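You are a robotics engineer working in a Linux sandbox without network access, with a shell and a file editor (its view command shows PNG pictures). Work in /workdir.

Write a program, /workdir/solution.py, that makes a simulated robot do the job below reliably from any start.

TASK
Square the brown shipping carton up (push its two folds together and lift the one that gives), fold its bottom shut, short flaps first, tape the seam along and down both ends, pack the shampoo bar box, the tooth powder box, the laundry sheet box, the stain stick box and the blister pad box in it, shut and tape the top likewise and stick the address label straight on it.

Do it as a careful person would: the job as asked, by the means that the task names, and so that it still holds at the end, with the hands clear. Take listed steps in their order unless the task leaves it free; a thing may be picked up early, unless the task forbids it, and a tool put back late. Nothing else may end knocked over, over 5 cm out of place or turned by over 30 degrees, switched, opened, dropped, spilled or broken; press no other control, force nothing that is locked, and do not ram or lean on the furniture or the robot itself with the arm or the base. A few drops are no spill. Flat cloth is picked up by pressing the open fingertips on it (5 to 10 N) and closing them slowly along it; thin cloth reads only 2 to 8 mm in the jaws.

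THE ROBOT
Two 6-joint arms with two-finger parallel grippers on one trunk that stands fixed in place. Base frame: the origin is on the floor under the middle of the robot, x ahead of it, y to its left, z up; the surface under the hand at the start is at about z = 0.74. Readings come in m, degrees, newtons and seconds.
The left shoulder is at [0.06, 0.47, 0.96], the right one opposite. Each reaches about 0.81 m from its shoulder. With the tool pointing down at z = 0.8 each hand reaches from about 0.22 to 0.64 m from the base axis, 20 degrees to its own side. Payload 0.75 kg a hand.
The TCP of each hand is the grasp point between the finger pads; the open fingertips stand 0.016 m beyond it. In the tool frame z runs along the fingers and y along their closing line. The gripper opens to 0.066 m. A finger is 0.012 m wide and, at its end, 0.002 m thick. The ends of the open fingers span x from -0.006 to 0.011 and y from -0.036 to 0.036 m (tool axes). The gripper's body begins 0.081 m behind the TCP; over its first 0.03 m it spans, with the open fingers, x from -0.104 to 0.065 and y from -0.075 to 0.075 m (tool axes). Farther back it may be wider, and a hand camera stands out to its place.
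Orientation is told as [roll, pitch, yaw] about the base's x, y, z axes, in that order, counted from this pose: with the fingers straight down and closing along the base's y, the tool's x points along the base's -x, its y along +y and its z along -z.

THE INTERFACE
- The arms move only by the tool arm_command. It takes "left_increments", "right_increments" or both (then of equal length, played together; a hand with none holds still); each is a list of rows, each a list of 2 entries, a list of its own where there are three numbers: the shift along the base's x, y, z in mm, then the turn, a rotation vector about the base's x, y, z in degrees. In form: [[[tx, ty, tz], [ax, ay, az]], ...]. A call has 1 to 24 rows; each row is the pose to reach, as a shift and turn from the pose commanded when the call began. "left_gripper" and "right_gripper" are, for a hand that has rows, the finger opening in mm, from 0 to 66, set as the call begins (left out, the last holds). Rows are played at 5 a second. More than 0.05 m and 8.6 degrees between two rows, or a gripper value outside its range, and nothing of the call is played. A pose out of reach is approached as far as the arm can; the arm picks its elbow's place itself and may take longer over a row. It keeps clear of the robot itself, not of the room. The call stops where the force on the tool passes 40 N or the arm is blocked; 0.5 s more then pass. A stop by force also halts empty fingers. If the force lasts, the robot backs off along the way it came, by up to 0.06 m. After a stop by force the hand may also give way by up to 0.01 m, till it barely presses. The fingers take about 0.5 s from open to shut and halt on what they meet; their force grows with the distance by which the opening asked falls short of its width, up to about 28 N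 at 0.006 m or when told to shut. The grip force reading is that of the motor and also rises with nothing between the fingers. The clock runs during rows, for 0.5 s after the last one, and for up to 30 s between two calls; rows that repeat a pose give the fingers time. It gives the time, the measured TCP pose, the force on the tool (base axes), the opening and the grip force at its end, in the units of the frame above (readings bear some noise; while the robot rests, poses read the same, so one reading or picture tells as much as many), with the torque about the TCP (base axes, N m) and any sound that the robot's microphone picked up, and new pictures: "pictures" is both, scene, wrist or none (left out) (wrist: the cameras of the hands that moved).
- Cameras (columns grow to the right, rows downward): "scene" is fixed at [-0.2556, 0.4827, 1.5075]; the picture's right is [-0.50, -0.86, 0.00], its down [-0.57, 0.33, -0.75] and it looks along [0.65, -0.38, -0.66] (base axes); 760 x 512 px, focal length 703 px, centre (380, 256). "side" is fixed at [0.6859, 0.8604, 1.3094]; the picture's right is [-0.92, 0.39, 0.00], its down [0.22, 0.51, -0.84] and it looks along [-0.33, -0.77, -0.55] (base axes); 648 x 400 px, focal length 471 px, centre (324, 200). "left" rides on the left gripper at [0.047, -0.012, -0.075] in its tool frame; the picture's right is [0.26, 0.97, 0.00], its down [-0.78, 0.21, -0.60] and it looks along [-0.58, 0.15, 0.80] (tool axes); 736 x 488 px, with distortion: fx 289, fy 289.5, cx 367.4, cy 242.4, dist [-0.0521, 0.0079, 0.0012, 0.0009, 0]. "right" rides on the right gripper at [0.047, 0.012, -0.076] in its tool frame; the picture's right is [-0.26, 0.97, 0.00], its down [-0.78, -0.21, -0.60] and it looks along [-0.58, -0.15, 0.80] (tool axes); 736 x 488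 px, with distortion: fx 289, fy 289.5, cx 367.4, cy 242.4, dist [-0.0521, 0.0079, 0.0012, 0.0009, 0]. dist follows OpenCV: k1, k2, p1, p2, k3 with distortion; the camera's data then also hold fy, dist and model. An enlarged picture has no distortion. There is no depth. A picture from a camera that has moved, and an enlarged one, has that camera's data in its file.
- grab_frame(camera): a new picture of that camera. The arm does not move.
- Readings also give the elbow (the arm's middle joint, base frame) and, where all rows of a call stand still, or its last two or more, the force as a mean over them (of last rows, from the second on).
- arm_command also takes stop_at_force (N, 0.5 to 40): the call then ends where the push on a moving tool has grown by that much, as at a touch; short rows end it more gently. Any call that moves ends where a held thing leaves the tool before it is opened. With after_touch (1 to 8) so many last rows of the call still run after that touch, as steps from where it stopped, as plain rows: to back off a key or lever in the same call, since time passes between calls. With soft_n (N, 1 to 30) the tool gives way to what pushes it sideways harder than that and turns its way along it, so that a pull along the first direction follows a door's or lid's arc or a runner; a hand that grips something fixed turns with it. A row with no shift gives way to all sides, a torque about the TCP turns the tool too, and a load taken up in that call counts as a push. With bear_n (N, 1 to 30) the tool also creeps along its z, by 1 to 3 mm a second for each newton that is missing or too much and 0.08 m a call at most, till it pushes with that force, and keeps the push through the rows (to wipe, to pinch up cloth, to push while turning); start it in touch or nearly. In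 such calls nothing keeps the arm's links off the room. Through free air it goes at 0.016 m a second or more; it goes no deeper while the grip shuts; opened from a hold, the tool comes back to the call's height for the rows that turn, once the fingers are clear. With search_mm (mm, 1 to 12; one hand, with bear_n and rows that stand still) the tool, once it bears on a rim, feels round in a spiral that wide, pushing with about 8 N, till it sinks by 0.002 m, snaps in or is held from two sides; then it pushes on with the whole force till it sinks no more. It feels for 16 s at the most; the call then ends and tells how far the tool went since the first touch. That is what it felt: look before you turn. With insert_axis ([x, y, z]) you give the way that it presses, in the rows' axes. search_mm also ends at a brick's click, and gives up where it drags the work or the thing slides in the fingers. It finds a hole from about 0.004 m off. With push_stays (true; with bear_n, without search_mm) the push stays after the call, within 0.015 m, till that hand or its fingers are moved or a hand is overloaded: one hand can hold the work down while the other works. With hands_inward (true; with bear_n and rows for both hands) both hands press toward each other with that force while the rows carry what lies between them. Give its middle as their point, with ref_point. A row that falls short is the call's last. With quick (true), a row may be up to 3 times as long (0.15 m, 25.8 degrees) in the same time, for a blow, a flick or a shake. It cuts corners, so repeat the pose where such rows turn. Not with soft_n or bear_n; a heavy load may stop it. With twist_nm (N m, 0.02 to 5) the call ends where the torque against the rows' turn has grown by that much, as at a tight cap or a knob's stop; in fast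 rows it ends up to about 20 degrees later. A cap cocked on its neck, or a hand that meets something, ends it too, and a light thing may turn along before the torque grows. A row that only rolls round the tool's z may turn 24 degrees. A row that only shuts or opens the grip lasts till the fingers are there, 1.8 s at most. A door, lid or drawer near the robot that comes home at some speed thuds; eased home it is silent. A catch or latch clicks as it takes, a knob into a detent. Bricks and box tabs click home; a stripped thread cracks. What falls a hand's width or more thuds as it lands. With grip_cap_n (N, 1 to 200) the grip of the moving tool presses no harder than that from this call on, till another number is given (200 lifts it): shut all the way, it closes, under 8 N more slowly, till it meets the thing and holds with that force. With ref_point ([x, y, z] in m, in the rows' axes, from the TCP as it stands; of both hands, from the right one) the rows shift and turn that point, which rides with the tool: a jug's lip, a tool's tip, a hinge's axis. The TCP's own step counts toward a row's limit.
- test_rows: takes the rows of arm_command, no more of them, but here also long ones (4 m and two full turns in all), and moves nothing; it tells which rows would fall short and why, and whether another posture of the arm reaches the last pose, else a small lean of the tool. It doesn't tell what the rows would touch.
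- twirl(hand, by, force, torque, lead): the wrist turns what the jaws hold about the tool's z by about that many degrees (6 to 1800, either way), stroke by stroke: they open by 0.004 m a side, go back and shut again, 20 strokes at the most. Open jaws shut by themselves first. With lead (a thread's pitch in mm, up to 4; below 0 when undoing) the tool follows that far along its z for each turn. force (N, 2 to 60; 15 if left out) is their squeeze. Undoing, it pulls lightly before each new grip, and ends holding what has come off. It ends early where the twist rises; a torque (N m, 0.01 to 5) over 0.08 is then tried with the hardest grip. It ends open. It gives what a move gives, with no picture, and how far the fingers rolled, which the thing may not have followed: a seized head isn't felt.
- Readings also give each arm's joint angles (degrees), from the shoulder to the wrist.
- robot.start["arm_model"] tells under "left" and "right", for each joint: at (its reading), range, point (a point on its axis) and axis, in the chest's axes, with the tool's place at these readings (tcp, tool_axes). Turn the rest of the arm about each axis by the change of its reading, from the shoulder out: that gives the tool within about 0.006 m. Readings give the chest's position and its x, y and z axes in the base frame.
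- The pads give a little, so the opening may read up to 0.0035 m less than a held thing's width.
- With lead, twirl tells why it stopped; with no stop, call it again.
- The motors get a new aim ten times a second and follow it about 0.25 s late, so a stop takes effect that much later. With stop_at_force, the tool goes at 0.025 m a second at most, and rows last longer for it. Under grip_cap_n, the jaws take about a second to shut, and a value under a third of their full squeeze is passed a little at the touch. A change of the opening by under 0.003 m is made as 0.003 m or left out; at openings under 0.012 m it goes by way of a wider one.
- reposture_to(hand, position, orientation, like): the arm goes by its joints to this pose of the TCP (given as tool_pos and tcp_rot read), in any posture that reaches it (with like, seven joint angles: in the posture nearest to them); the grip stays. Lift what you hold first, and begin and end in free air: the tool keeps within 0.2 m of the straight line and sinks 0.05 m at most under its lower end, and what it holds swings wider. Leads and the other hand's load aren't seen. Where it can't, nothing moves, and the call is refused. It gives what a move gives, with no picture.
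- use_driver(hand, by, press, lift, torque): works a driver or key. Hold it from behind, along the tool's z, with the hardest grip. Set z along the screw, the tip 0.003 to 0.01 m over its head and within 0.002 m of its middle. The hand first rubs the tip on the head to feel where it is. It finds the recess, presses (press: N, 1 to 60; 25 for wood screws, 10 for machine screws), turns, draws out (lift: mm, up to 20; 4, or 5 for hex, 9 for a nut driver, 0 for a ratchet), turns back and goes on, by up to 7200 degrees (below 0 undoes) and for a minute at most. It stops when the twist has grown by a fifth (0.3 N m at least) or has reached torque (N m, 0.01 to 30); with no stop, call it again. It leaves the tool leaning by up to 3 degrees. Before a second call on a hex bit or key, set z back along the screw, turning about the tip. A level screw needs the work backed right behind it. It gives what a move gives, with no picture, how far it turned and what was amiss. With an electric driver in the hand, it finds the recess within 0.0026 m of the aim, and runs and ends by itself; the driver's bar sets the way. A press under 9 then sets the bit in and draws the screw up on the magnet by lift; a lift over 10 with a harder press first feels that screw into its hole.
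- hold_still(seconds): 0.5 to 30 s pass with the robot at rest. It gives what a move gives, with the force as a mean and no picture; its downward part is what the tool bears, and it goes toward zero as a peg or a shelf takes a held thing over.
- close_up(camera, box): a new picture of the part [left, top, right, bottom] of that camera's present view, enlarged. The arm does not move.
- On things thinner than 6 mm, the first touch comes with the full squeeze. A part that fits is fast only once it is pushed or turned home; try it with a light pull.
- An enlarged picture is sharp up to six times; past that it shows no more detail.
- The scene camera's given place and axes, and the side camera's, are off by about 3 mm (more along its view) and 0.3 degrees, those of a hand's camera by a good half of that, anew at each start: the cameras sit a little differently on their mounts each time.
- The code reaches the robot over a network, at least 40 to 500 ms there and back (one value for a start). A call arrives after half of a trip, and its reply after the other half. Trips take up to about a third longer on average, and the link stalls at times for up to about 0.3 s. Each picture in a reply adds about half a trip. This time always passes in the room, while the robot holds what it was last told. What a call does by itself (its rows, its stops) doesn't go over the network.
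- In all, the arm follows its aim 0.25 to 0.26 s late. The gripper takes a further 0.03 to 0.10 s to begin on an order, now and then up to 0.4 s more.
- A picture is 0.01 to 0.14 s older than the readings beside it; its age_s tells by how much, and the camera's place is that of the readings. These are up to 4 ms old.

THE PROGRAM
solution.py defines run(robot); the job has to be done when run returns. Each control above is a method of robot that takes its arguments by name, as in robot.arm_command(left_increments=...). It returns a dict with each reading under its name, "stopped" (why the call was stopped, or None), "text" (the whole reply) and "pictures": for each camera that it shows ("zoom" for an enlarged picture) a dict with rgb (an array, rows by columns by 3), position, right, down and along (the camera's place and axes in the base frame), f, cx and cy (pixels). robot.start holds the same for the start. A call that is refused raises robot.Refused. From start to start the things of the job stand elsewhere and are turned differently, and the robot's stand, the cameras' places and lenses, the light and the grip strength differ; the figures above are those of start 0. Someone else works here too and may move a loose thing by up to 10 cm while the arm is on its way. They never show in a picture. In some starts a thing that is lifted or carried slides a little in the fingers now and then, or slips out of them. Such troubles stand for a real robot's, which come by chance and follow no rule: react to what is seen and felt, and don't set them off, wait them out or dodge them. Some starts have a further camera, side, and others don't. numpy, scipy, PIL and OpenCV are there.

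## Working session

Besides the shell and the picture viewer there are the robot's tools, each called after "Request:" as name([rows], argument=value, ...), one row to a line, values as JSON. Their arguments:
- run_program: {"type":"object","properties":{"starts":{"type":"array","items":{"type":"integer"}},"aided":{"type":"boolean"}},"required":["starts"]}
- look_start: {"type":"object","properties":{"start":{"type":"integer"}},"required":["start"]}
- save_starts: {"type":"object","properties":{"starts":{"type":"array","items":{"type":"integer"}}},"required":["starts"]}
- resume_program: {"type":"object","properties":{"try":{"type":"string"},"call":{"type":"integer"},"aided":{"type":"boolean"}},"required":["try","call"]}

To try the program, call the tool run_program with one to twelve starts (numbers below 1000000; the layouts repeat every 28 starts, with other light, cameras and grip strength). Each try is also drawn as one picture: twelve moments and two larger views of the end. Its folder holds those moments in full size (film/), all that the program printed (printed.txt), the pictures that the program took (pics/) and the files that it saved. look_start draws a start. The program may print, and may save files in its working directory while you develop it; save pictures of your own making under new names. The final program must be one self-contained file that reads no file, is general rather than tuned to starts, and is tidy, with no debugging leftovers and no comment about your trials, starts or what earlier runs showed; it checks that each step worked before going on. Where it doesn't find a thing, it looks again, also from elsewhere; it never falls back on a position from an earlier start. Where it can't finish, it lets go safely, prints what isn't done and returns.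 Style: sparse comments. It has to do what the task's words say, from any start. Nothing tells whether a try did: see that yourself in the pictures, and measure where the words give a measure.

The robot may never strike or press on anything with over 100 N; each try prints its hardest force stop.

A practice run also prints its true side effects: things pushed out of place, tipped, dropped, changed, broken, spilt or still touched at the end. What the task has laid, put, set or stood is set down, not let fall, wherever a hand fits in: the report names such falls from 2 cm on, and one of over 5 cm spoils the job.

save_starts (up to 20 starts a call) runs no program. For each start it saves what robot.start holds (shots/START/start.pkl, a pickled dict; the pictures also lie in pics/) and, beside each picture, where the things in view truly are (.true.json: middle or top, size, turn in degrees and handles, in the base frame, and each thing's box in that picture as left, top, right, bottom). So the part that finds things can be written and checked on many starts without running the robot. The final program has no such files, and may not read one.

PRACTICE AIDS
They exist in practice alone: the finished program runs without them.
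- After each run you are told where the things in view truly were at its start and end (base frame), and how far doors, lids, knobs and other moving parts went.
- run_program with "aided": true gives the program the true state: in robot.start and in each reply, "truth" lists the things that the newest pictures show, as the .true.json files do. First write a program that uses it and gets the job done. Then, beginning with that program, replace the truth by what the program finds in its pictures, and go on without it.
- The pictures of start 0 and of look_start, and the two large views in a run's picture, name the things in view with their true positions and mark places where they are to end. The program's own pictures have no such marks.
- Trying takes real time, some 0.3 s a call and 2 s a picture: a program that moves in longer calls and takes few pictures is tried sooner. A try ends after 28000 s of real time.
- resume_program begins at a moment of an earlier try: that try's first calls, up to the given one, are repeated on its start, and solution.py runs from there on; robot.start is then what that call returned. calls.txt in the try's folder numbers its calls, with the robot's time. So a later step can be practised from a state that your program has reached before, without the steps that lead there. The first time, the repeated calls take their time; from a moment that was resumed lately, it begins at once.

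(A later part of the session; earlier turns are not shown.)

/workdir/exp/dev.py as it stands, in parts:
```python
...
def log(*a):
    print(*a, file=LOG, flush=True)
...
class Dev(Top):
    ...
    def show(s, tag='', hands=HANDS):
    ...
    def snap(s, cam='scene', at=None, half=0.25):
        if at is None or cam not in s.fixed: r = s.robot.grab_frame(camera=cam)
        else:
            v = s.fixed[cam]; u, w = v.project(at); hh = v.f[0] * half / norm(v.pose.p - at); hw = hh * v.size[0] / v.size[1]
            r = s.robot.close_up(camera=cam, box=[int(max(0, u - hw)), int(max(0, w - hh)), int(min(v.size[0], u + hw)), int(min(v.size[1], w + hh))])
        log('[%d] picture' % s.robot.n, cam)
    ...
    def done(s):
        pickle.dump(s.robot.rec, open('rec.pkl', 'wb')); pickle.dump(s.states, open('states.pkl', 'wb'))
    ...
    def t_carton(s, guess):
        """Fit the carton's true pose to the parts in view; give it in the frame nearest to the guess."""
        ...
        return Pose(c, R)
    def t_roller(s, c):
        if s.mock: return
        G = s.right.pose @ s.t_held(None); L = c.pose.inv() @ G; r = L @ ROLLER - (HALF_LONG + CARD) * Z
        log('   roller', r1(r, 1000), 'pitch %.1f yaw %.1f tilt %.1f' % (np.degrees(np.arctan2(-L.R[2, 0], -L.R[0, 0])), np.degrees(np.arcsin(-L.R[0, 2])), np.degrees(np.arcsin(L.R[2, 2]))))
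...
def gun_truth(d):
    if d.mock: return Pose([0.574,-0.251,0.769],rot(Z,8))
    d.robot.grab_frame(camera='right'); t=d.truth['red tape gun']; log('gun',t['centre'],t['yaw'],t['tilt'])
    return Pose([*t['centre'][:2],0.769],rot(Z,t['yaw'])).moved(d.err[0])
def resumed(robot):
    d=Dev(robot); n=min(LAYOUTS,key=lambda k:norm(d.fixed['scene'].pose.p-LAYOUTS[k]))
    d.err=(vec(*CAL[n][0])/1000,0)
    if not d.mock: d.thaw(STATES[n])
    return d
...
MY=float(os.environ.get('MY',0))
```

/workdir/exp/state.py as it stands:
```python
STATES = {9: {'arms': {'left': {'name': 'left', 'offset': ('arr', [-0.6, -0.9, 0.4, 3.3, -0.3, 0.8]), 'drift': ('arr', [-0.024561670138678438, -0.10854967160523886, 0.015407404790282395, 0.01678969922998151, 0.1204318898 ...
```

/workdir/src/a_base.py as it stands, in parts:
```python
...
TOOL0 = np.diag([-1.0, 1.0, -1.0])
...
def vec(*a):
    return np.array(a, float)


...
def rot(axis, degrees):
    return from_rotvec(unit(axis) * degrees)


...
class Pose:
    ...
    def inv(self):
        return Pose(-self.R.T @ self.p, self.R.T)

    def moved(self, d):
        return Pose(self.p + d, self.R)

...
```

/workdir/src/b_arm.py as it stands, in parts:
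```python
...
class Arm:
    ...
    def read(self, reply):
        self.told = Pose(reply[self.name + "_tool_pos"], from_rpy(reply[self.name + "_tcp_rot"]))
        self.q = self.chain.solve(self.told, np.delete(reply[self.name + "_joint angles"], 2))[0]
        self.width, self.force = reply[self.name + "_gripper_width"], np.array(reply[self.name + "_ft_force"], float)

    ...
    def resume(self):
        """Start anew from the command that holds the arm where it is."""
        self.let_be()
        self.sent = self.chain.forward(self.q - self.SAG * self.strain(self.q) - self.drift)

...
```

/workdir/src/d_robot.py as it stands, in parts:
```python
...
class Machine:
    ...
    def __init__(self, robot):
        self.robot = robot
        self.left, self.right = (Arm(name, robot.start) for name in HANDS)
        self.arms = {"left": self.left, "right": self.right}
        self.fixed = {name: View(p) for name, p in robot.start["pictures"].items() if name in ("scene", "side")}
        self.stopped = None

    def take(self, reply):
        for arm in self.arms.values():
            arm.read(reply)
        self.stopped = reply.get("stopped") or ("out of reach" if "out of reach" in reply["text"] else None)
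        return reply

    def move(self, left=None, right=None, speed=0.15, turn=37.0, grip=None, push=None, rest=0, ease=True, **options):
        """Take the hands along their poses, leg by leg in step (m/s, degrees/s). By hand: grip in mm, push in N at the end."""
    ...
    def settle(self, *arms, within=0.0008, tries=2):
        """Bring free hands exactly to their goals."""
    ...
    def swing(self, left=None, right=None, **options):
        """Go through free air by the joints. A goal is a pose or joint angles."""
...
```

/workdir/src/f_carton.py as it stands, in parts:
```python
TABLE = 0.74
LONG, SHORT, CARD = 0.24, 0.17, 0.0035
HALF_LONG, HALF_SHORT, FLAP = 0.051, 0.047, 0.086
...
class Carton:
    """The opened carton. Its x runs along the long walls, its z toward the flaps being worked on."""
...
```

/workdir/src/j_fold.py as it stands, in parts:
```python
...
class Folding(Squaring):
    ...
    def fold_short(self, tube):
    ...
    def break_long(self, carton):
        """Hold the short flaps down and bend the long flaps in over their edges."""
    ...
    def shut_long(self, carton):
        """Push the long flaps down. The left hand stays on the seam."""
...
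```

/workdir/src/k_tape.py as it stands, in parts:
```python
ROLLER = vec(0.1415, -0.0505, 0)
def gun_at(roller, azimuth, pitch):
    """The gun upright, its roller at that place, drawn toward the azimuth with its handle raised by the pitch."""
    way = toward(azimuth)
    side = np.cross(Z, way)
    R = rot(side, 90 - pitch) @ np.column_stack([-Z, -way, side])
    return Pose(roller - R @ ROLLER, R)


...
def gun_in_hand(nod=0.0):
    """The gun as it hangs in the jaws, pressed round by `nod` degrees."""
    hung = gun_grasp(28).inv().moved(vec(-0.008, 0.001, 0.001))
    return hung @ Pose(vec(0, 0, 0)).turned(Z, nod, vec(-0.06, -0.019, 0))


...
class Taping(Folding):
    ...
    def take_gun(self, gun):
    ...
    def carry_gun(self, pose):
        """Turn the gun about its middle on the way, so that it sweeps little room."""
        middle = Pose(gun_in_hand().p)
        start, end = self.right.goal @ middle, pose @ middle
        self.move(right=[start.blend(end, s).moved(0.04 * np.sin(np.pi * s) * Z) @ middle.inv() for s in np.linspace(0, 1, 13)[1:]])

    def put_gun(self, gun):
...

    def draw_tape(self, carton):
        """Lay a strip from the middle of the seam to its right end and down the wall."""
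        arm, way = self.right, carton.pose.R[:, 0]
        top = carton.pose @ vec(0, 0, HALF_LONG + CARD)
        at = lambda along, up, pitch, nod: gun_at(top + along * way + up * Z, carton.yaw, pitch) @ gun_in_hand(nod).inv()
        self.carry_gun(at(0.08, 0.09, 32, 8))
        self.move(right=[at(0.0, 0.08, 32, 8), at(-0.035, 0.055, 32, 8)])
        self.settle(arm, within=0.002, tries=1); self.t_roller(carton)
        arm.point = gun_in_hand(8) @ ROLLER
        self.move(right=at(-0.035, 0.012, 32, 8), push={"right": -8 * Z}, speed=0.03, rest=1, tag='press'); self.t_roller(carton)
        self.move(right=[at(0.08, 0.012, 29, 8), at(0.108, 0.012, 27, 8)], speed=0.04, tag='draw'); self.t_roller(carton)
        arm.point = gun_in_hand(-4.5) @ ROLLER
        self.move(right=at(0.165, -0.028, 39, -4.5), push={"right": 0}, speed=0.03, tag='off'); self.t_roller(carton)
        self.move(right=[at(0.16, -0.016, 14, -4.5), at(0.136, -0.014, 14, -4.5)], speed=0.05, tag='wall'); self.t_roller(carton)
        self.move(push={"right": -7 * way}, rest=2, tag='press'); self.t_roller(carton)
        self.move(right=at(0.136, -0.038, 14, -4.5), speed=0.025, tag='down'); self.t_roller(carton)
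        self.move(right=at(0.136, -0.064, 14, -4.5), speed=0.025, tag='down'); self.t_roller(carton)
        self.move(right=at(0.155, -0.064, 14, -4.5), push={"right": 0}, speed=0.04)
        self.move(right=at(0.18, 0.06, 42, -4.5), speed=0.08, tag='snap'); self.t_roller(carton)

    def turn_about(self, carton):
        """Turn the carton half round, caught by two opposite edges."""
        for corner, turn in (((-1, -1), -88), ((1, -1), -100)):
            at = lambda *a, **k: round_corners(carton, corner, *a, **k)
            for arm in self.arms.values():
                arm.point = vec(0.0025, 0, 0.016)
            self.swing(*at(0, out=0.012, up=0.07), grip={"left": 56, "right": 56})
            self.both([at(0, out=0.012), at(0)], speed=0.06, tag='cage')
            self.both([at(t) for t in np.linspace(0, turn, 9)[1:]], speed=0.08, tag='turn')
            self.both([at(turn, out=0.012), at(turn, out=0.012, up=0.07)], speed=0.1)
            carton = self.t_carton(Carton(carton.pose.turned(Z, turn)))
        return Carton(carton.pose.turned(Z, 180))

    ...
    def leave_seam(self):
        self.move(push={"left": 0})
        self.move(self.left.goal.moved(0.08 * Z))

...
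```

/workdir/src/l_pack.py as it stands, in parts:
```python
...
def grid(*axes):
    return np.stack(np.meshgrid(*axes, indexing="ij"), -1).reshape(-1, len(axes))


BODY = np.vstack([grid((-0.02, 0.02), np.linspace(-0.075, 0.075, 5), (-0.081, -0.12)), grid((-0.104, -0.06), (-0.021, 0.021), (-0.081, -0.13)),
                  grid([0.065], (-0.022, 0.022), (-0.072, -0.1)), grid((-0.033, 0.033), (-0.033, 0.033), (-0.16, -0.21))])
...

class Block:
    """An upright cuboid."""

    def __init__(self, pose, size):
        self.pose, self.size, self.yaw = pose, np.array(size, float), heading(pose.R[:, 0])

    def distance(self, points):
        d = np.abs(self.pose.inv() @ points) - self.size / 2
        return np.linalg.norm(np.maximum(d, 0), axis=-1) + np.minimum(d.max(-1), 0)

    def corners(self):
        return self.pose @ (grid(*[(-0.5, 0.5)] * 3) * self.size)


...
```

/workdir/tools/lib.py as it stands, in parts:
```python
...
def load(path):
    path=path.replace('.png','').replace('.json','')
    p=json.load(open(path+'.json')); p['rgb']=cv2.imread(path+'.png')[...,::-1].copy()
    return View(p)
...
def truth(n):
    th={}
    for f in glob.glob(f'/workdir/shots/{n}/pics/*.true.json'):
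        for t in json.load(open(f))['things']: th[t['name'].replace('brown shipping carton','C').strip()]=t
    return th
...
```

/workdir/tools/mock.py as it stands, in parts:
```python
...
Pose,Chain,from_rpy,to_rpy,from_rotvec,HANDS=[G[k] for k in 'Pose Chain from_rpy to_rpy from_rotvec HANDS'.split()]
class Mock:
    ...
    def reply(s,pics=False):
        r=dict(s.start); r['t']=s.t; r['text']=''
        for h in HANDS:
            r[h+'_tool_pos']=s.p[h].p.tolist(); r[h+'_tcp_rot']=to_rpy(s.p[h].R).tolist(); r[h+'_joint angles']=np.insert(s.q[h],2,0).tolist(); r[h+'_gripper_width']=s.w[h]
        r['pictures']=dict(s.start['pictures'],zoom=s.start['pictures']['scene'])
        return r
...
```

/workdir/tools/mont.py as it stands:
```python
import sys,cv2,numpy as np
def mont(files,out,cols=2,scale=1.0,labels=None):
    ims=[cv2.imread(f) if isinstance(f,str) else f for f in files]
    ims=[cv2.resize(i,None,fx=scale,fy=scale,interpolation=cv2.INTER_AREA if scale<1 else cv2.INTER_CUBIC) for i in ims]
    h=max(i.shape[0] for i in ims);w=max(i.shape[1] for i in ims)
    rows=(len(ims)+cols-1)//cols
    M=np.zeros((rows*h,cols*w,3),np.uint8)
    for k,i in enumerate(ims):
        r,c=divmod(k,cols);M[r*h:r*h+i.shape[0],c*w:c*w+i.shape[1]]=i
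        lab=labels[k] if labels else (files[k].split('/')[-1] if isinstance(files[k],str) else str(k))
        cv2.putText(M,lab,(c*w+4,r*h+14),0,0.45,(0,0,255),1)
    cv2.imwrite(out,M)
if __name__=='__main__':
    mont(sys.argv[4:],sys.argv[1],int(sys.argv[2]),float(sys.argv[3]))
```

```bash
cd /workdir; for f in e21 e23 e24 e26 e28 e29 e30; do echo "### $f"; cat exp/$f.py; done; cat tools/lib.py tools/mock.py tools/lg.sh tools/zm.sh tools/ckpt.py build.sh
```

```text
### e21
def run(robot):
    d=Dev(robot); L,Rt=d.left,d.right
    try:
        n=layout(robot); F=d.cached(n); d.square(F,137)
        m=F@vec(0.085,0,0)
        tube=d.t_carton(Carton(Pose(F@vec(0.155,0,0.085),np.column_stack([F.R[:,0],Z,-F.R[:,1]])),73))
        place=Carton(Pose([0.39,np.clip(0,m[1]-0.03,m[1]+0.03),TABLE+HALF],rot(Z,-90)),tube.corner)
        d.stand(tube,place)
        c=d.t_carton(place)
        if c.pose.R[2,2]<0.95: return
        c=d.fold(c); d.snap('scene',c.pose.p,0.2)
        d.swing(right=Pose([0.4,-0.3,1.0],TOOL0),grip={'right':66}); d.robot.grab_frame(camera='right'); d.keep['c']=d.t_carton(c).pose
    finally: d.done()
### e23
def run(robot):
    d=Dev(robot); L,Rt=d.left,d.right
    try:
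        n=min(LAYOUTS,key=lambda k:norm(d.fixed['scene'].pose.p-LAYOUTS[k]))
        d.err=(vec(*CAL[n][0])/1000,0)
        if not d.mock: d.thaw(STATES[n])
        c=d.t_carton(Carton(Pose([0.39,0,TABLE+HALF],rot(Z,-90)),73))
        if d.robot.n<44: d.fold_short(c)
        c=d.t_carton(Carton(c.pose,88))
        if not d.mock and min(d.truth['C %s bottom flap'%k]['now'] for k in('left','right'))<50: return
        d.break_long(c); c=d.t_carton(c)
        if not d.mock and (d.truth['C front bottom flap']['now']<25 or c.pose.R[2,2]<0.999): return
        d.shut_long(c)
        d.swing(right=Pose([0.4,-0.3,1.0],TOOL0),grip={'right':66}); d.robot.grab_frame(camera='right'); d.keep['c']=d.t_carton(c).pose; d.show()
    finally: d.done()
### e24
def gun_truth(d):
    if d.mock: return Pose([0.574,-0.251,0.769],rot(Z,8))
    d.robot.grab_frame(camera='right'); t=d.truth['red tape gun']; log('gun',t['centre'],t['yaw'],t['tilt'])
    return Pose([*t['centre'][:2],0.769],rot(Z,t['yaw'])).moved(d.err[0])
def run(robot):
    d=Dev(robot); L,Rt=d.left,d.right
    try:
        n=min(LAYOUTS,key=lambda k:norm(d.fixed['scene'].pose.p-LAYOUTS[k]))
        d.err=(vec(*CAL[n][0])/1000,0)
        if not d.mock: d.thaw(STATES[n])
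        c=d.t_carton(Carton(Pose([0.39,MY,TABLE+HALF],rot(Z,-90))))
        if d.mock: d.reposture(L,astride_seam(c,-0.08))
        d.move(push={'left':-20*Z}); G=gun_truth(d); d.take_gun(G); d.draw_tape(c); d.snap('side',c.pose.p,0.2)
        d.move(push={'left':0}); d.move(L.goal.moved(0.08*Z))
        d.put_gun(G); gun_truth(d)

        c=d.t_carton(c); c=d.turn_about(c); d.snap('scene',c.pose.p,0.2); d.keep['c']=c.pose; d.keep['G']=G; d.show()
    finally: d.done()
import os
MY=float(os.environ.get('MY',0))
### e26
def run(robot):
    d=resumed(robot); L,arm=d.left,d.right
    try:
        c=d.t_carton(Carton(Pose([0.39,MY,TABLE+HALF],rot(Z,-90))))
        way,side=c.pose.R[:,0],c.pose.R[:,1]; top=c.pose@vec(0,0,HALF_LONG+CARD)
        def at(u,v,up,pitch=30,nod=3.5,tilt=-1):
            p=top+u*way+v*side+up*Z
            return gun_at(p,c.yaw,pitch).turned(way,tilt,p)@gun_in_hand(nod).inv()
        arm.point=gun_in_hand(3.5)@ROLLER
        def go(tag,p,push=None,**k):
            Machine.move(d,right=p,push=None if push is None else {'right':push},**{'speed':0.04,**k})
            t=d.robot.last['text']; log('tap',tag,t.split('heard')[-1].split('\n')[0].upper() if 'heard' in t else '',r1(-arm.lag,1000)); d.t_roller(c)
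        go('over',at(-0.01,-0.02,0.04)); go('press',at(-0.01,-0.02,0.012),-5*Z); go('seat',at(-0.01,0,0.012))
        for u in np.arange(0.01,0.111,0.02): go('cell %.2f'%u,at(u,0,0.012))
        go('lift',at(0.11,0,0.04),0)
        w=lambda u,v,h: at(u,v,h,14,-3,0)
        go('out',[at(0.16,-0.01,0.035),w(0.16,-0.015,-0.02),w(0.136,-0.015,-0.02)],speed=0.06)
        arm.point=gun_in_hand(-3)@ROLLER
        go('press',w(0.136,-0.015,-0.02),-6*way); go('seat',w(0.136,0,-0.012))
        for h in(-0.032,-0.052): go('wall',w(0.136,0,h))
        go('off',w(0.155,0,-0.052),0); go('snap',at(0.19,0,0.06,40,-3),speed=0.08)
        d.snap('side',c.pose.p,0.15)
        go('over',[at(0.1,0,0.08,35),at(-0.01,-0.02,0.04,tilt=-9)],speed=0.12); go('press',at(-0.01,-0.02,0.012,tilt=-9),-5*Z); go('seat',at(-0.01,0,0.012,tilt=-9))
        for u in np.arange(0.01,0.071,0.02): go('cell %.2f'%u,at(u,0,0.012,tilt=-9))
        go('lift',at(0.07,0,0.04),0)
    finally: d.done()
### e28
def run(robot):
    d=resumed(robot); L,Rt=d.left,d.right
    try:
        if not d.mock: L.resume(); Rt.resume()
        c=d.t_carton(Carton(Pose([0.39,MY,TABLE+HALF],rot(Z,-90))))
        def at(pose,tilt,roll,out=0.0,z=0.02):
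            return [pose@tip_at(vec(side*(LONG/2+CARD+out),0,z),hand(90+90*side,tilt,roll),0.0075 if roll else -0.0025) for side in(-1,1)]
        d.reposture(Rt,at(c.pose,30,180,0.03,0.15)[1])
        d.swing(*at(c.pose,10,180,0.03,0.12))
        c=d.flip(c,Pose([0.39,0.02,TABLE+HALF_LONG+CARD],rot(Z,-90)))
        d.snap('scene',c.pose.p,0.2); d.snap('side',c.pose.p,0.2); d.keep['c']=c.pose; d.show()
    finally: d.done()
### e29
def run(robot):
    d=resumed(robot); L,Rt=d.left,d.right
    try:
        c=d.t_carton(Carton(Pose([0.39,MY,TABLE+HALF_LONG+CARD],rot(Z,-90))))
        d.move(L.goal.moved(0.12*Z),Rt.goal.moved(0.12*Z))
        d.swing(Pose([0.35,0.3,1.02],TOOL0),Pose([0.33,-0.4,1.0],TOOL0))
        d.pack(c)
        d.keep['c']=c.pose; d.snap('scene',c.pose.p,0.2); d.show()
    finally: d.done()
### e30
def run(robot):
    d=resumed(robot); L,Rt=d.left,d.right
    try:
        d.robot.grab_frame(camera='scene'); t=d.truth['address label']; p=np.array(t['centre']); log(t); log(d.truth.get('label feeder'))
        d.snap('scene',p,0.09); d.snap('side',p,0.09)
        d.swing(right=Pose(p-0.09*X+0.07*Z,hand(0,90)),grip={'right':66}); d.robot.grab_frame(camera='right'); log(d.truth['address label'],d.truth.get('label feeder'))
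        d.swing(Pose([0.52,0.12,1.0],hand(-10,70))); d.robot.grab_frame(camera='left')
    finally: d.done()
import sys,pickle,json,glob,os,numpy as np
for f in sorted(glob.glob('/workdir/src/*.py')): exec(compile(open(f).read(),f,'exec'))
np.set_printoptions(precision=2,suppress=True,linewidth=220)
def load(path):
    path=path.replace('.png','').replace('.json','')
    p=json.load(open(path+'.json')); p['rgb']=cv2.imread(path+'.png')[...,::-1].copy()
    return View(p)
def draw(v,segs,pose=None,scale=1,img=None,col=(255,0,0)):
    if img is None: img=cv2.resize(v.rgb[...,::-1],None,fx=scale,fy=scale,interpolation=cv2.INTER_CUBIC)
    for a,b in segs:
        px=(v.project(np.linspace(a,b,12),pose)+0.5)*scale-0.5
        cv2.polylines(img,[np.round(px*16).astype(np.int32)],False,col,1,cv2.LINE_AA,4)
    return img
def tile(imgs,cols,path='/workdir/view/m.png'):
    h=max(i.shape[0] for i in imgs); w=max(i.shape[1] for i in imgs); rows=-(-len(imgs)//cols)
    out=np.zeros((rows*h,cols*w,3),np.uint8)
    for k,i in enumerate(imgs): out[k//cols*h:k//cols*h+i.shape[0],k%cols*w:k%cols*w+i.shape[1]]=i
    cv2.imwrite(path,out)
def truth(n):
    th={}
    for f in glob.glob(f'/workdir/shots/{n}/pics/*.true.json'):
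        for t in json.load(open(f))['things']: th[t['name'].replace('brown shipping carton','C').strip()]=t
    return th
def start(n): return pickle.load(open(f'/workdir/shots/{n}/start.pkl','rb'))
def flat_from(th):
    if 'C' in th: t=th['C']; return Pose([*t['centre'][:2],0.74],rot(Z,t['yaw']))
    t=th['C left wall']; R=rot(Z,heading(t['axis'])+90); return Pose(vec(*t['centre'][:2],0.74)+0.035*R[:,0],R)
def flat_of(n): return flat_from(truth(n))
"""Kinematic dry run of solution.py: python3 tools/mock.py START"""
import sys,pickle,json,glob,os,numpy as np
src=open('/workdir/solution.py').read()
os.makedirs('/tmp/mock',exist_ok=True); os.chdir('/tmp/mock')
G={'__name__':'sol'}; exec(compile(src,'solution.py','exec'),G)
Pose,Chain,from_rpy,to_rpy,from_rotvec,HANDS=[G[k] for k in 'Pose Chain from_rpy to_rpy from_rotvec HANDS'.split()]
class Mock:
    mock=True
    class Refused(Exception): pass
    def __init__(s,n):
        s.start=pickle.load(open(f'/workdir/shots/{n}/start.pkl','rb'))
        th={}
        for f in glob.glob(f'/workdir/shots/{n}/pics/*.true.json'):
            for t in json.load(open(f))['things']: th[t['name']]=t
        if os.path.exists('/workdir/tools/guns.json'):
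            g=json.load(open('/workdir/tools/guns.json')).get(str(n))
            if g: th['red tape gun']=g
        s.start['truth']=list(th.values())
        s.ch={h:Chain(s.start['arm_model'][h],np.array([0,0,.96])) for h in HANDS}
        s.q={h:s.ch[h].at.copy() for h in HANDS}; s.p={h:G['Arm'](h,s.start).sent for h in HANDS}
        s.w={h:0.066 for h in HANDS}; s.t=0; s.n=0
    def reply(s,pics=False):
        r=dict(s.start); r['t']=s.t; r['text']=''
        for h in HANDS:
            r[h+'_tool_pos']=s.p[h].p.tolist(); r[h+'_tcp_rot']=to_rpy(s.p[h].R).tolist(); r[h+'_joint angles']=np.insert(s.q[h],2,0).tolist(); r[h+'_gripper_width']=s.w[h]
        r['pictures']=dict(s.start['pictures'],zoom=s.start['pictures']['scene'])
        return r
    def check(s,h,p,q,m,k):
        msg=[]
        if m<1: msg.append('limit %.0f q=%s'%(m,np.round(q)))
        if np.abs(q-s.q[h]).max()>25: msg.append('jump %s->%s'%(np.round(s.q[h]),np.round(q)))
        body=p@np.array([[x,y,z] for x,z in((-0.03,-0.081),(0.03,-0.081),(0.03,-0.13),(-0.03,-0.13)) for y in(-0.075,0.075)]+[[-0.104,y,z] for y in(-0.03,0.03) for z in(-0.081,-0.13)]+[[0.065,0,-0.081],[0.04,0,-0.2],[-0.04,0,-0.2],[0,0.04,-0.2],[0,-0.04,-0.2]])
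        if body[:,2].min()<0.745: msg.append('table %.3f'%body[:,2].min())
        if ((body[:,0]<0.185)&(body[:,2]<0.845)).any(): msg.append('platform')
        if msg and (s.n,h) not in s.said: s.said.add((s.n,h)); print('call',s.n,'row',k,h,msg)
    said=set()
    def arm_command(s,**a):
        s.n+=1
        for h in HANDS:
            rows=a.get(h+'_increments')
            if rows is None: continue
            assert 1<=len(rows)<=24
            c=s.p[h]
            for k,(d,r) in enumerate(rows):
                p=Pose(c.p+np.array(d)/1000,from_rotvec(r)@c.R)
                g=s.p[h].gap(p)
                assert a.get('quick') or (g[0]<0.0501 and g[1]<8.6),(s.n,g)
                q,m=s.ch[h].solve(p,s.q[h]); s.check(h,p,q,m,k); s.q[h]=q; s.p[h]=p
            if a.get(h+'_gripper') is not None: s.w[h]=a[h+'_gripper']/1000
            n=len(rows)
        s.t+=0.2*n+0.7
        return s.reply()
    def reposture_to(s,hand,position,orientation,like=None):
        s.n+=1; p=Pose(position,from_rpy(orientation))
        q,m=s.ch[hand].solve(p,None if like is None else np.delete(like,2)); s.q[hand]=q; s.check(hand,p,q,m,0); s.p[hand]=p; s.t+=3
        return s.reply()
    def grab_frame(s,**a): s.n+=1; return s.reply()
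    def close_up(s,**a): s.n+=1; return s.reply()
    def hold_still(s,seconds): s.n+=1; s.t+=seconds; return s.reply()
for n in sys.argv[1:]:
    m=Mock(int(n)); m.said=set(); G['run'](m); print('start',n,'calls',m.n,'t %.0f'%m.t)
#!/bin/bash
# lg.sh run start tail [width] [sed-extra]
cd /workdir; r=$(printf "runs/%03d_start%d" $1 $2); echo $r; tail -5 $r/printed.txt; grep -v '] picture' $r/log.txt | sed -e 's/stopped in row \([0-9]* (.\).*measured one/STOP \1/' -e 's/ r=\[[^]]*\]//g' -e 's/ w=[0-9.]* q=\[[^]]*\]//g' -e 's/ rt=[0-9]*//' -e 's/  */ /g' -e "${5:-s/xxx//}" | tail -${3:-30} | cut -c1-${4:-220}
#!/bin/bash
# zm.sh run start [cols] [scale] [glob]
cd /workdir; rm -f view/m.png; r=$(printf "runs/%03d_start%d" $1 $2); python tools/mont.py view/m.png ${3:-3} ${4:-0.6} $r/pics/${5:-*zoom}.png
"""ckpt.py RUN START CALL [...] -> exp/state.py"""
import sys,pickle,glob
a=list(map(int,sys.argv[1:])); out={}
for r,s,c in zip(a[::3],a[1::3],a[2::3]):
    d=glob.glob('/workdir/runs/%03d_start%d*'%(r,s))[0]
    st=pickle.load(open(d+'/states.pkl','rb'))
    k=max(n for n in st if n<=c); x=st[k]; x['n']=c; out[s]=x; print(d,k)
open('/workdir/exp/state.py','w').write('STATES = %r\n'%out)
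#!/bin/bash
# usage: build.sh exp/file.py  (dev build)
cd /workdir; for f in src/*.py exp/dev.py "$@"; do cat $f; echo; echo; done > solution.py; python3 -m py_compile solution.py
```

```bash
cd /workdir; ls runs | tail -8; grep -h -i "label" runs/055*/log.txt | cut -c1-700 | head -5; ls runs/055*/pics | tail -12; python - <<'E'
import json,glob
for n in (0,9):
    for f in glob.glob(f'/workdir/shots/{n}/pics/*scene.true.json'):
        d=json.load(open(f))
        for t in d['things']:
            if 'carton' not in t['name'] and 'box' not in t['name']: print(n,t)
        print({k:v for k,v in d.items() if k!='things'})
E
```

```text
049_start9
050_start9
051_start9
052_start9
053_start9
054_start9
055_start9
056_start9
{'name': 'address label', 'centre': [0.538, -0.456, 0.815], 'size': [0.076, 0.114, 0.0], 'yaw': -97.0, 'tilt': 0, 'foot_top_z': [0.814, 0.816]}
{'name': 'label feeder', 'centre': [0.563, -0.46, 0.777], 'size': [0.12, 0.118, 0.075], 'yaw': -97.0, 'tilt': 0, 'foot_top_z': [0.74, 0.815]}
{'name': 'address label', 'centre': [0.538, -0.456, 0.815], 'size': [0.076, 0.114, 0.0], 'yaw': -97.0, 'tilt': 0, 'foot_top_z': [0.814, 0.816]} {'name': 'label feeder', 'centre': [0.563, -0.46, 0.777], 'size': [0.12, 0.118, 0.075], 'yaw': -97.0, 'tilt': 0, 'foot_top_z': [0.74, 0.815]}
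385_side.json
385_side.png
386_scene.json
386_scene.png
387_zoom.json
387_zoom.png
388_zoom.json
388_zoom.png
390_right.json
390_right.png
392_left.json
392_left.png
0 {'name': 'address label', 'centre': [0.521, -0.453, 0.815], 'size': [0.076, 0.114, 0.0], 'yaw': -78.0, 'tilt': 0, 'foot_top_z': [0.814, 0.816], 'box': [568, 113, 643, 152]}
{'time_s': 0.0}
9 {'name': 'address label', 'centre': [0.538, -0.456, 0.815], 'size': [0.076, 0.114, 0.0], 'yaw': -97.0, 'tilt': 0, 'foot_top_z': [0.814, 0.816], 'box': [295, 61, 340, 76]}
{'time_s': 0.0}
```

```bash
cd /workdir; python tools/mont.py view/m.png 2 0.8 runs/055_start9/pics/387_zoom.png runs/055_start9/pics/388_zoom.png runs/055_start9/pics/390_right.png runs/055_start9/pics/392_left.png
```

```text
(no output)
```

View /workdir/view/m.png

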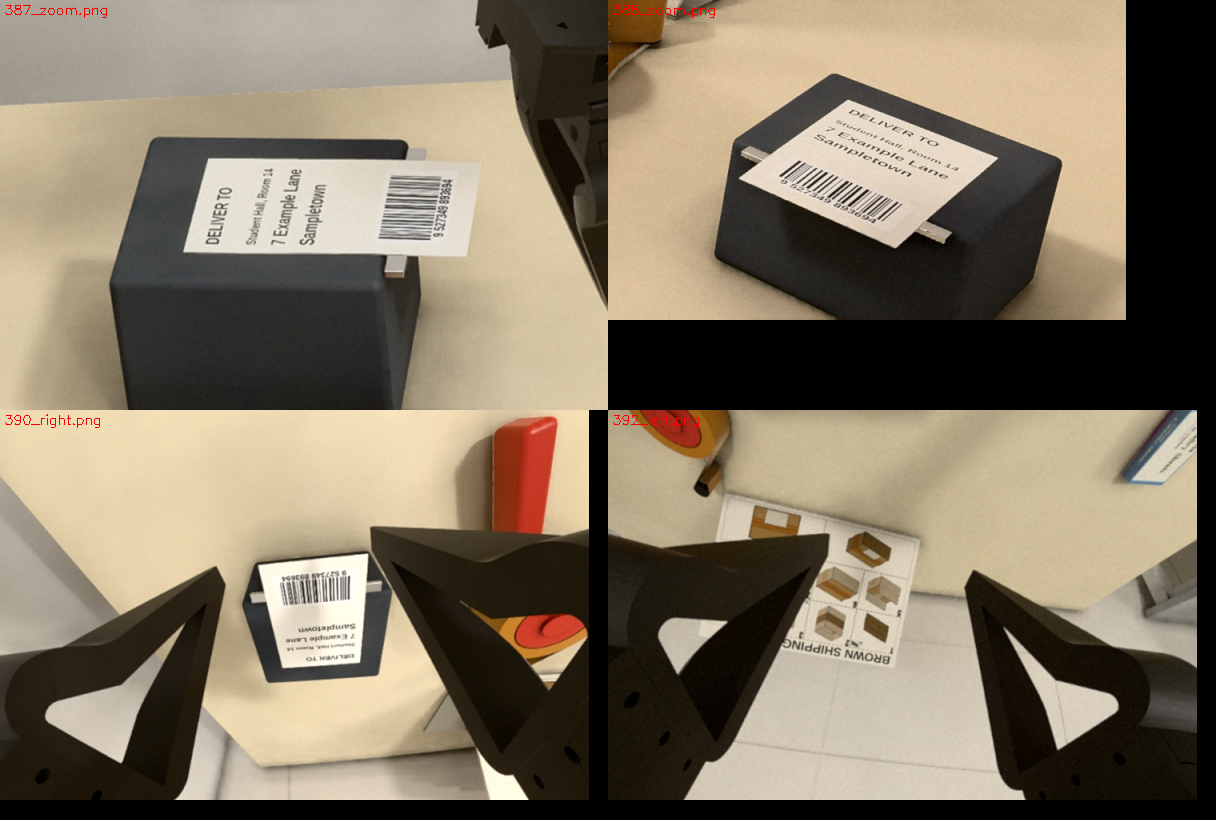

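```bash
cd /workdir; python - <<'E'
import re
p='src/l_pack.py'; s=open(p).read()
a=s.index('BODY = np.vstack'); b=s.index('class Block')
s=s[:a]+'''BODY = np.vstack([grid((-0.018, 0.018), np.linspace(-0.076, 0.076, 5), (-0.075, -0.1)), grid([-0.104], (-0.022, 0.022), [-0.095]),
                  grid([-0.113], (-0.022, 0.022), [-0.118]), grid([-0.075], (-0.022, 0.022), (-0.09, -0.138)),
                  grid([0.064], (-0.022, 0.022), (-0.072, -0.095)), grid((-0.035, 0.035), (-0.035, 0.035), (-0.15, -0.21))])


def fingers(jaws):
    shape = ((0.006, 0.002, 0.016), (0.011, 0.012, -0.01), (0.02, 0.022, -0.035))
    return np.array([(0.002 + sx * x, sy * (jaws / 2 + y), z) for sy in (-1, 1) for sx in (-1, 1) for x, y, z in shape])


'''+s[b:]
open(p,'w').write(s)
p='src/d_robot.py'; s=open(p).read()
s=s.replace('''        self.stopped = None

    def take''','''        self.stopped, self.rips = None, 0

    def take''').replace('''        return reply

    def move''','''        self.rips += "rip" in str(reply.get("heard"))
        return reply

    def move''')
open(p,'w').write(s)
p='src/k_tape.py'; s=open(p).read()
a=s.index('    def draw_tape'); b=s.index('    def turn_about')
s=s[:a]+'''    def unwind(self, spots, **options):
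        """Take the roller to one spot after the other till tape is heard to come off the roll."""
        before = self.rips
        for pose in spots:
            self.move(right=pose, speed=0.04, **options); self.t_roller()
            if self.rips > before:
                return True
        log('MISS')
        return False

    def draw_tape(self, carton):
        """Lay a strip from the middle of the seam to its right end and down the wall."""
        arm, way, side = self.right, carton.pose.R[:, 0], carton.pose.R[:, 1]
        top = carton.pose @ vec(0, 0, HALF_LONG + CARD); self.taped = carton

        def at(along, across, up, pitch=30, nod=3.5):
            return gun_at(top + along * way + across * side + up * Z, carton.yaw, pitch) @ gun_in_hand(nod).inv()

        wall = lambda out, across, up: at(LONG / 2 + out, across, up, 14, -4)
        self.carry_gun(at(0.08, -0.02, 0.09))
        self.move(right=[at(0.01, -0.02, 0.08), at(-0.02, -0.02, 0.04)])
        self.settle(arm, within=0.002, tries=1); self.t_roller()
        arm.point = gun_in_hand(3.5) @ ROLLER
        self.move(right=at(-0.02, -0.02, 0.012), push={"right": -5 * Z}, speed=0.04, tag='press'); self.t_roller()
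        self.unwind([at(-0.02, 0, 0.012), at(-0.02, 0.008, 0.009), at(-0.02, -0.01, 0.006)])
        for u in np.arange(0, 0.105, 0.02):
            self.unwind([at(u, 0, 0.012), at(u + 0.007, 0, 0.009), at(u - 0.012, 0.01, 0.008), at(u, -0.01, 0.008)])
        self.move(right=at(0.113, 0, 0.012), speed=0.04, tag='end'); self.t_roller()
        self.move(right=at(0.113, 0, 0.04), push={"right": 0}, speed=0.06)
        self.move(right=[at(0.16, -0.01, 0.035), wall(0.04, -0.015, -0.02), wall(0.016, -0.015, -0.02)], speed=0.07); self.t_roller()
        arm.point = gun_in_hand(-4) @ ROLLER
        self.move(push={"right": -6.5 * way}, tag='press'); self.t_roller()
        self.unwind([wall(0.016, 0, h) for h in (-0.012, -0.006, 0, 0.006)] + [wall(0.012, 0, -0.012), wall(0.012, 0, -0.024)])
        level = (arm.goal @ arm.point - top)[2]
        for h in (level - 0.02, level - 0.04):
            self.unwind([wall(0.016, 0, h), wall(0.014, 0, h - 0.007), wall(0.012, 0.008, h + 0.01), wall(0.012, -0.008, h)])
        self.move(right=arm.goal.moved(0.02 * way), push={"right": 0}, speed=0.04)
        self.move(right=at(0.19, 0, 0.06, 40, -4), speed=0.08, tag='snap')

'''+s[b:]
open(p,'w').write(s)
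p='exp/dev.py'; s=open(p).read()
s=s.replace('''    def t_roller(s, c):
        if s.mock: return
''','''    def t_roller(s, c=None):
        if s.mock: s.rips += 1; return
        if not s.truth.get('red tape gun'): return
        c = c or s.taped
''')
open(p,'w').write(s)
E
cat > exp/e32.py <<'E'
def run(robot):
    d=resumed(robot); L,Rt=d.left,d.right
    try:
        if not d.mock: L.resume(); Rt.resume()
        L.load=[]
        c=d.t_carton(Carton(Pose([0.39,MY,TABLE+HALF_LONG+CARD],rot(Z,-90))))
        d.move(L.goal.moved(0.03*Z))
        d.fold_short(c); c=d.t_carton(c); d.snap('scene',c.pose.p,0.2)
        d.break_long(c); c=d.t_carton(c)
        d.shut_long(c); d.snap('scene',c.pose.p,0.2)
        d.swing(right=Pose([0.4,-0.3,1.0],TOOL0),grip={'right':66}); c=d.t_carton(c)
        G=gun_truth(d); d.keep['G']=G; d.keep['c']=c.pose; d.show()
        if not d.mock and d.truth['C front top flap']['now']<80: return
        d.move(push={'left':-20*Z}); d.take_gun(G); d.draw_tape(c); d.snap('side',c.pose.p,0.2)
        d.leave_seam(); d.put_gun(G); G=gun_truth(d)
        c=d.t_carton(c); c=d.turn_about(c); d.snap('scene',c.pose.p,0.2); d.keep['c']=c.pose; d.show()
    finally: d.done()
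E
tail -3 runs/055_start9/log.txt | cut -c1-400; tail -3 runs/055_start9/calls.txt | cut -c1-200; grep -n '^ *38[0-9]' runs/055_start9/calls.txt | cut -c1-150; python tools/ckpt.py 55 9 383; ./build.sh exp/state.py exp/e32.py; MY=0.03 python tools/mock.py 9
```

```text
[334]  t=522.2 rt=502  | r [449 -458 887] d=[1.0 -2.4 2.3] r=[-0.4 -0.4 0.4] F=[-6 0 1] w=65.8 q=[1 14 106 4 59 3] # bbf=90.0 btf=-1.0 fbf=90.0 ftf=0.5 lbf=89.7 ltf=1.4 lw=89.7 rbf=89.7 rtf=1.4 C=[321 27 792]/93/90
{'name': 'address label', 'centre': [0.538, -0.456, 0.815], 'size': [0.076, 0.114, 0.0], 'yaw': -97.0, 'tilt': 0, 'foot_top_z': [0.814, 0.816]} {'name': 'label feeder', 'centre': [0.563, -0.46, 0.777], 'size': [0.12, 0.118, 0.075], 'yaw': -97.0, 'tilt': 0, 'foot_top_z': [0.74, 0.815]}
[336]  t=524.9 rt=508  | l [534 113 1076] d=[13.8 -6.6 76.4] r=[-0.3 -5.6 -0.8] F=[-10 10 -6] w=64.8 q=[42 40 30 -17 88 28] # bbf=90.0 btf=-1.0 fbf=90.0 ftf=0.5 lbf=89.7 ltf=1.4 lw=89.7 rbf=89.7 rtf=1.4 C=[321 27 792]/93/90
335 522.4 s grab_frame
336 524.9 s arm_command
337 525.1 s grab_frame
/workdir/runs/055_start9 336
start 9 calls 78 t 160
```

```bash
cd /workdir; python tools/ckpt.py 55 9 337; ./build.sh exp/state.py exp/e32.py
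```

```text
/workdir/runs/055_start9 336
```

Request:
resume_program(try="055_start9", call=337, aided=true)

```text
start 9: the program ran to its end; ended at 699 s after 105 calls; force stops 0; side effects: none; picture: runs/057_start9/film.png
truly, at the start (base frame, m): brown shipping carton middle [0.447, 0.091, 0.742], turned -94.0 degrees; shampoo bar box middle [0.374, 0.376, 0.757], turned -178.0 degrees; brown shipping carton inside top [0.402, 0.095, 0.828], turned -94.0 degrees; tooth powder box middle [0.51, 0.356, 0.758], turned -23.0 degrees; laundry sheet box middle [0.598, 0.466, 0.755], turned 5.0 degrees; stain stick box middle [0.545, 0.561, 0.756], turned -170.0 degrees; blister pad box middle [0.732, 0.308, 0.753], turned -6.0 degrees; address label middle [0.538, -0.456, 0.815], turned -97.0 degrees; brown shipping carton back bottom flap middle [0.34, -0.071, 0.752], turned to 0.0 degrees (shut 90.0, open 0.0); brown shipping carton right bottom flap middle [0.341, -0.106, 0.745], turned to -0.0 degrees (shut 90.0, open 0.0); brown shipping carton front bottom flap middle [0.353, 0.098, 0.742], turned to 0.0 degrees (shut 90.0, open 0.0); brown shipping carton back wall middle [0.434, -0.078, 0.752], turned to 178.0 degrees (shut 90.0, open 0.0); brown shipping carton left bottom flap middle [0.36, 0.133, 0.749], turned to 0.0 degrees (shut 90.0, open 0.0); brown shipping carton left wall middle [0.449, 0.126, 0.749], turned to 2.0 degrees (shut 90.0, open 0.0); brown shipping carton back top flap middle [0.527, -0.085, 0.752], turned to 0.0 degrees (shut 90.0, open 0.0); brown shipping carton front top flap middle [0.54, 0.084, 0.742], turned to 0.0 degrees (shut 90.0, open 0.0)
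truly, at the end (base frame, m): brown shipping carton middle [0.363, 0.053, 0.792], turned -28.0 degrees; laundry sheet box middle [0.598, 0.466, 0.755], turned 5.0 degrees; address label middle [0.538, -0.456, 0.815], turned -97.0 degrees; brown shipping carton back top flap middle [0.302, -0.062, 0.843], turned to 90.3 degrees (shut 90.0, open 0.0); brown shipping carton right top flap middle [0.392, -0.06, 0.839], turned to 90.0 degrees (shut 90.0, open 0.0); brown shipping carton front top flap middle [0.343, 0.015, 0.843], turned to 90.2 degrees (shut 90.0, open 0.0); brown shipping carton back wall middle [0.282, -0.1, 0.792], turned to 90.1 degrees (shut 90.0, open 0.0); brown shipping carton left top flap middle [0.253, 0.013, 0.839], turned to 90.0 degrees (shut 90.0, open 0.0); brown shipping carton right wall middle [0.43, -0.081, 0.792], turned to 89.9 degrees (shut 90.0, open 0.0); brown shipping carton left wall middle [0.215, 0.034, 0.792], turned to 89.9 degrees (shut 90.0, open 0.0); brown shipping carton front bottom flap middle [0.343, 0.015, 0.742], turned to 90.0 degrees (shut 90.0, open 0.0); red tape gun middle [0.582, -0.24, 0.769], turned 15.0 degrees
truly, parts that move: brown shipping carton back bottom flap turns from 90 (shut) to 0 (open) degrees: 0 at the start, 0 to 90 on the way, 90 at the end; brown shipping carton right bottom flap turns from 90 (shut) to 0 (open) degrees: -0 at the start, -0 to -0 on the way, -0 at the end; brown shipping carton front bottom flap turns from 90 (shut) to 0 (open) degrees: 0 at the start, 0 to 90 on the way, 90 at the end; brown shipping carton back wall turns from 90 (shut) to 0 (open) degrees: 178 at the start, 90.1 to 178 on the way, 90.1 at the end; brown shipping carton left bottom flap turns from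 90 (shut) to 0 (open) degrees: 0 at the start, 0 to 89.7 on the way, 89.7 at the end; brown shipping carton left wall turns from 90 (shut) to 0 (open) degrees: 2 at the start, 2 to 89.9 on the way, 89.9 at the end; brown shipping carton back top flap turns from 90 (shut) to 0 (open) degrees: 0 at the start, -1.2 to 90.3 on the way, 90.3 at the end; brown shipping carton front top flap turns from 90 (shut) to 0 (open) degrees: 0 at the start, 0 to 90.3 on the way, 90.2 at the end
```

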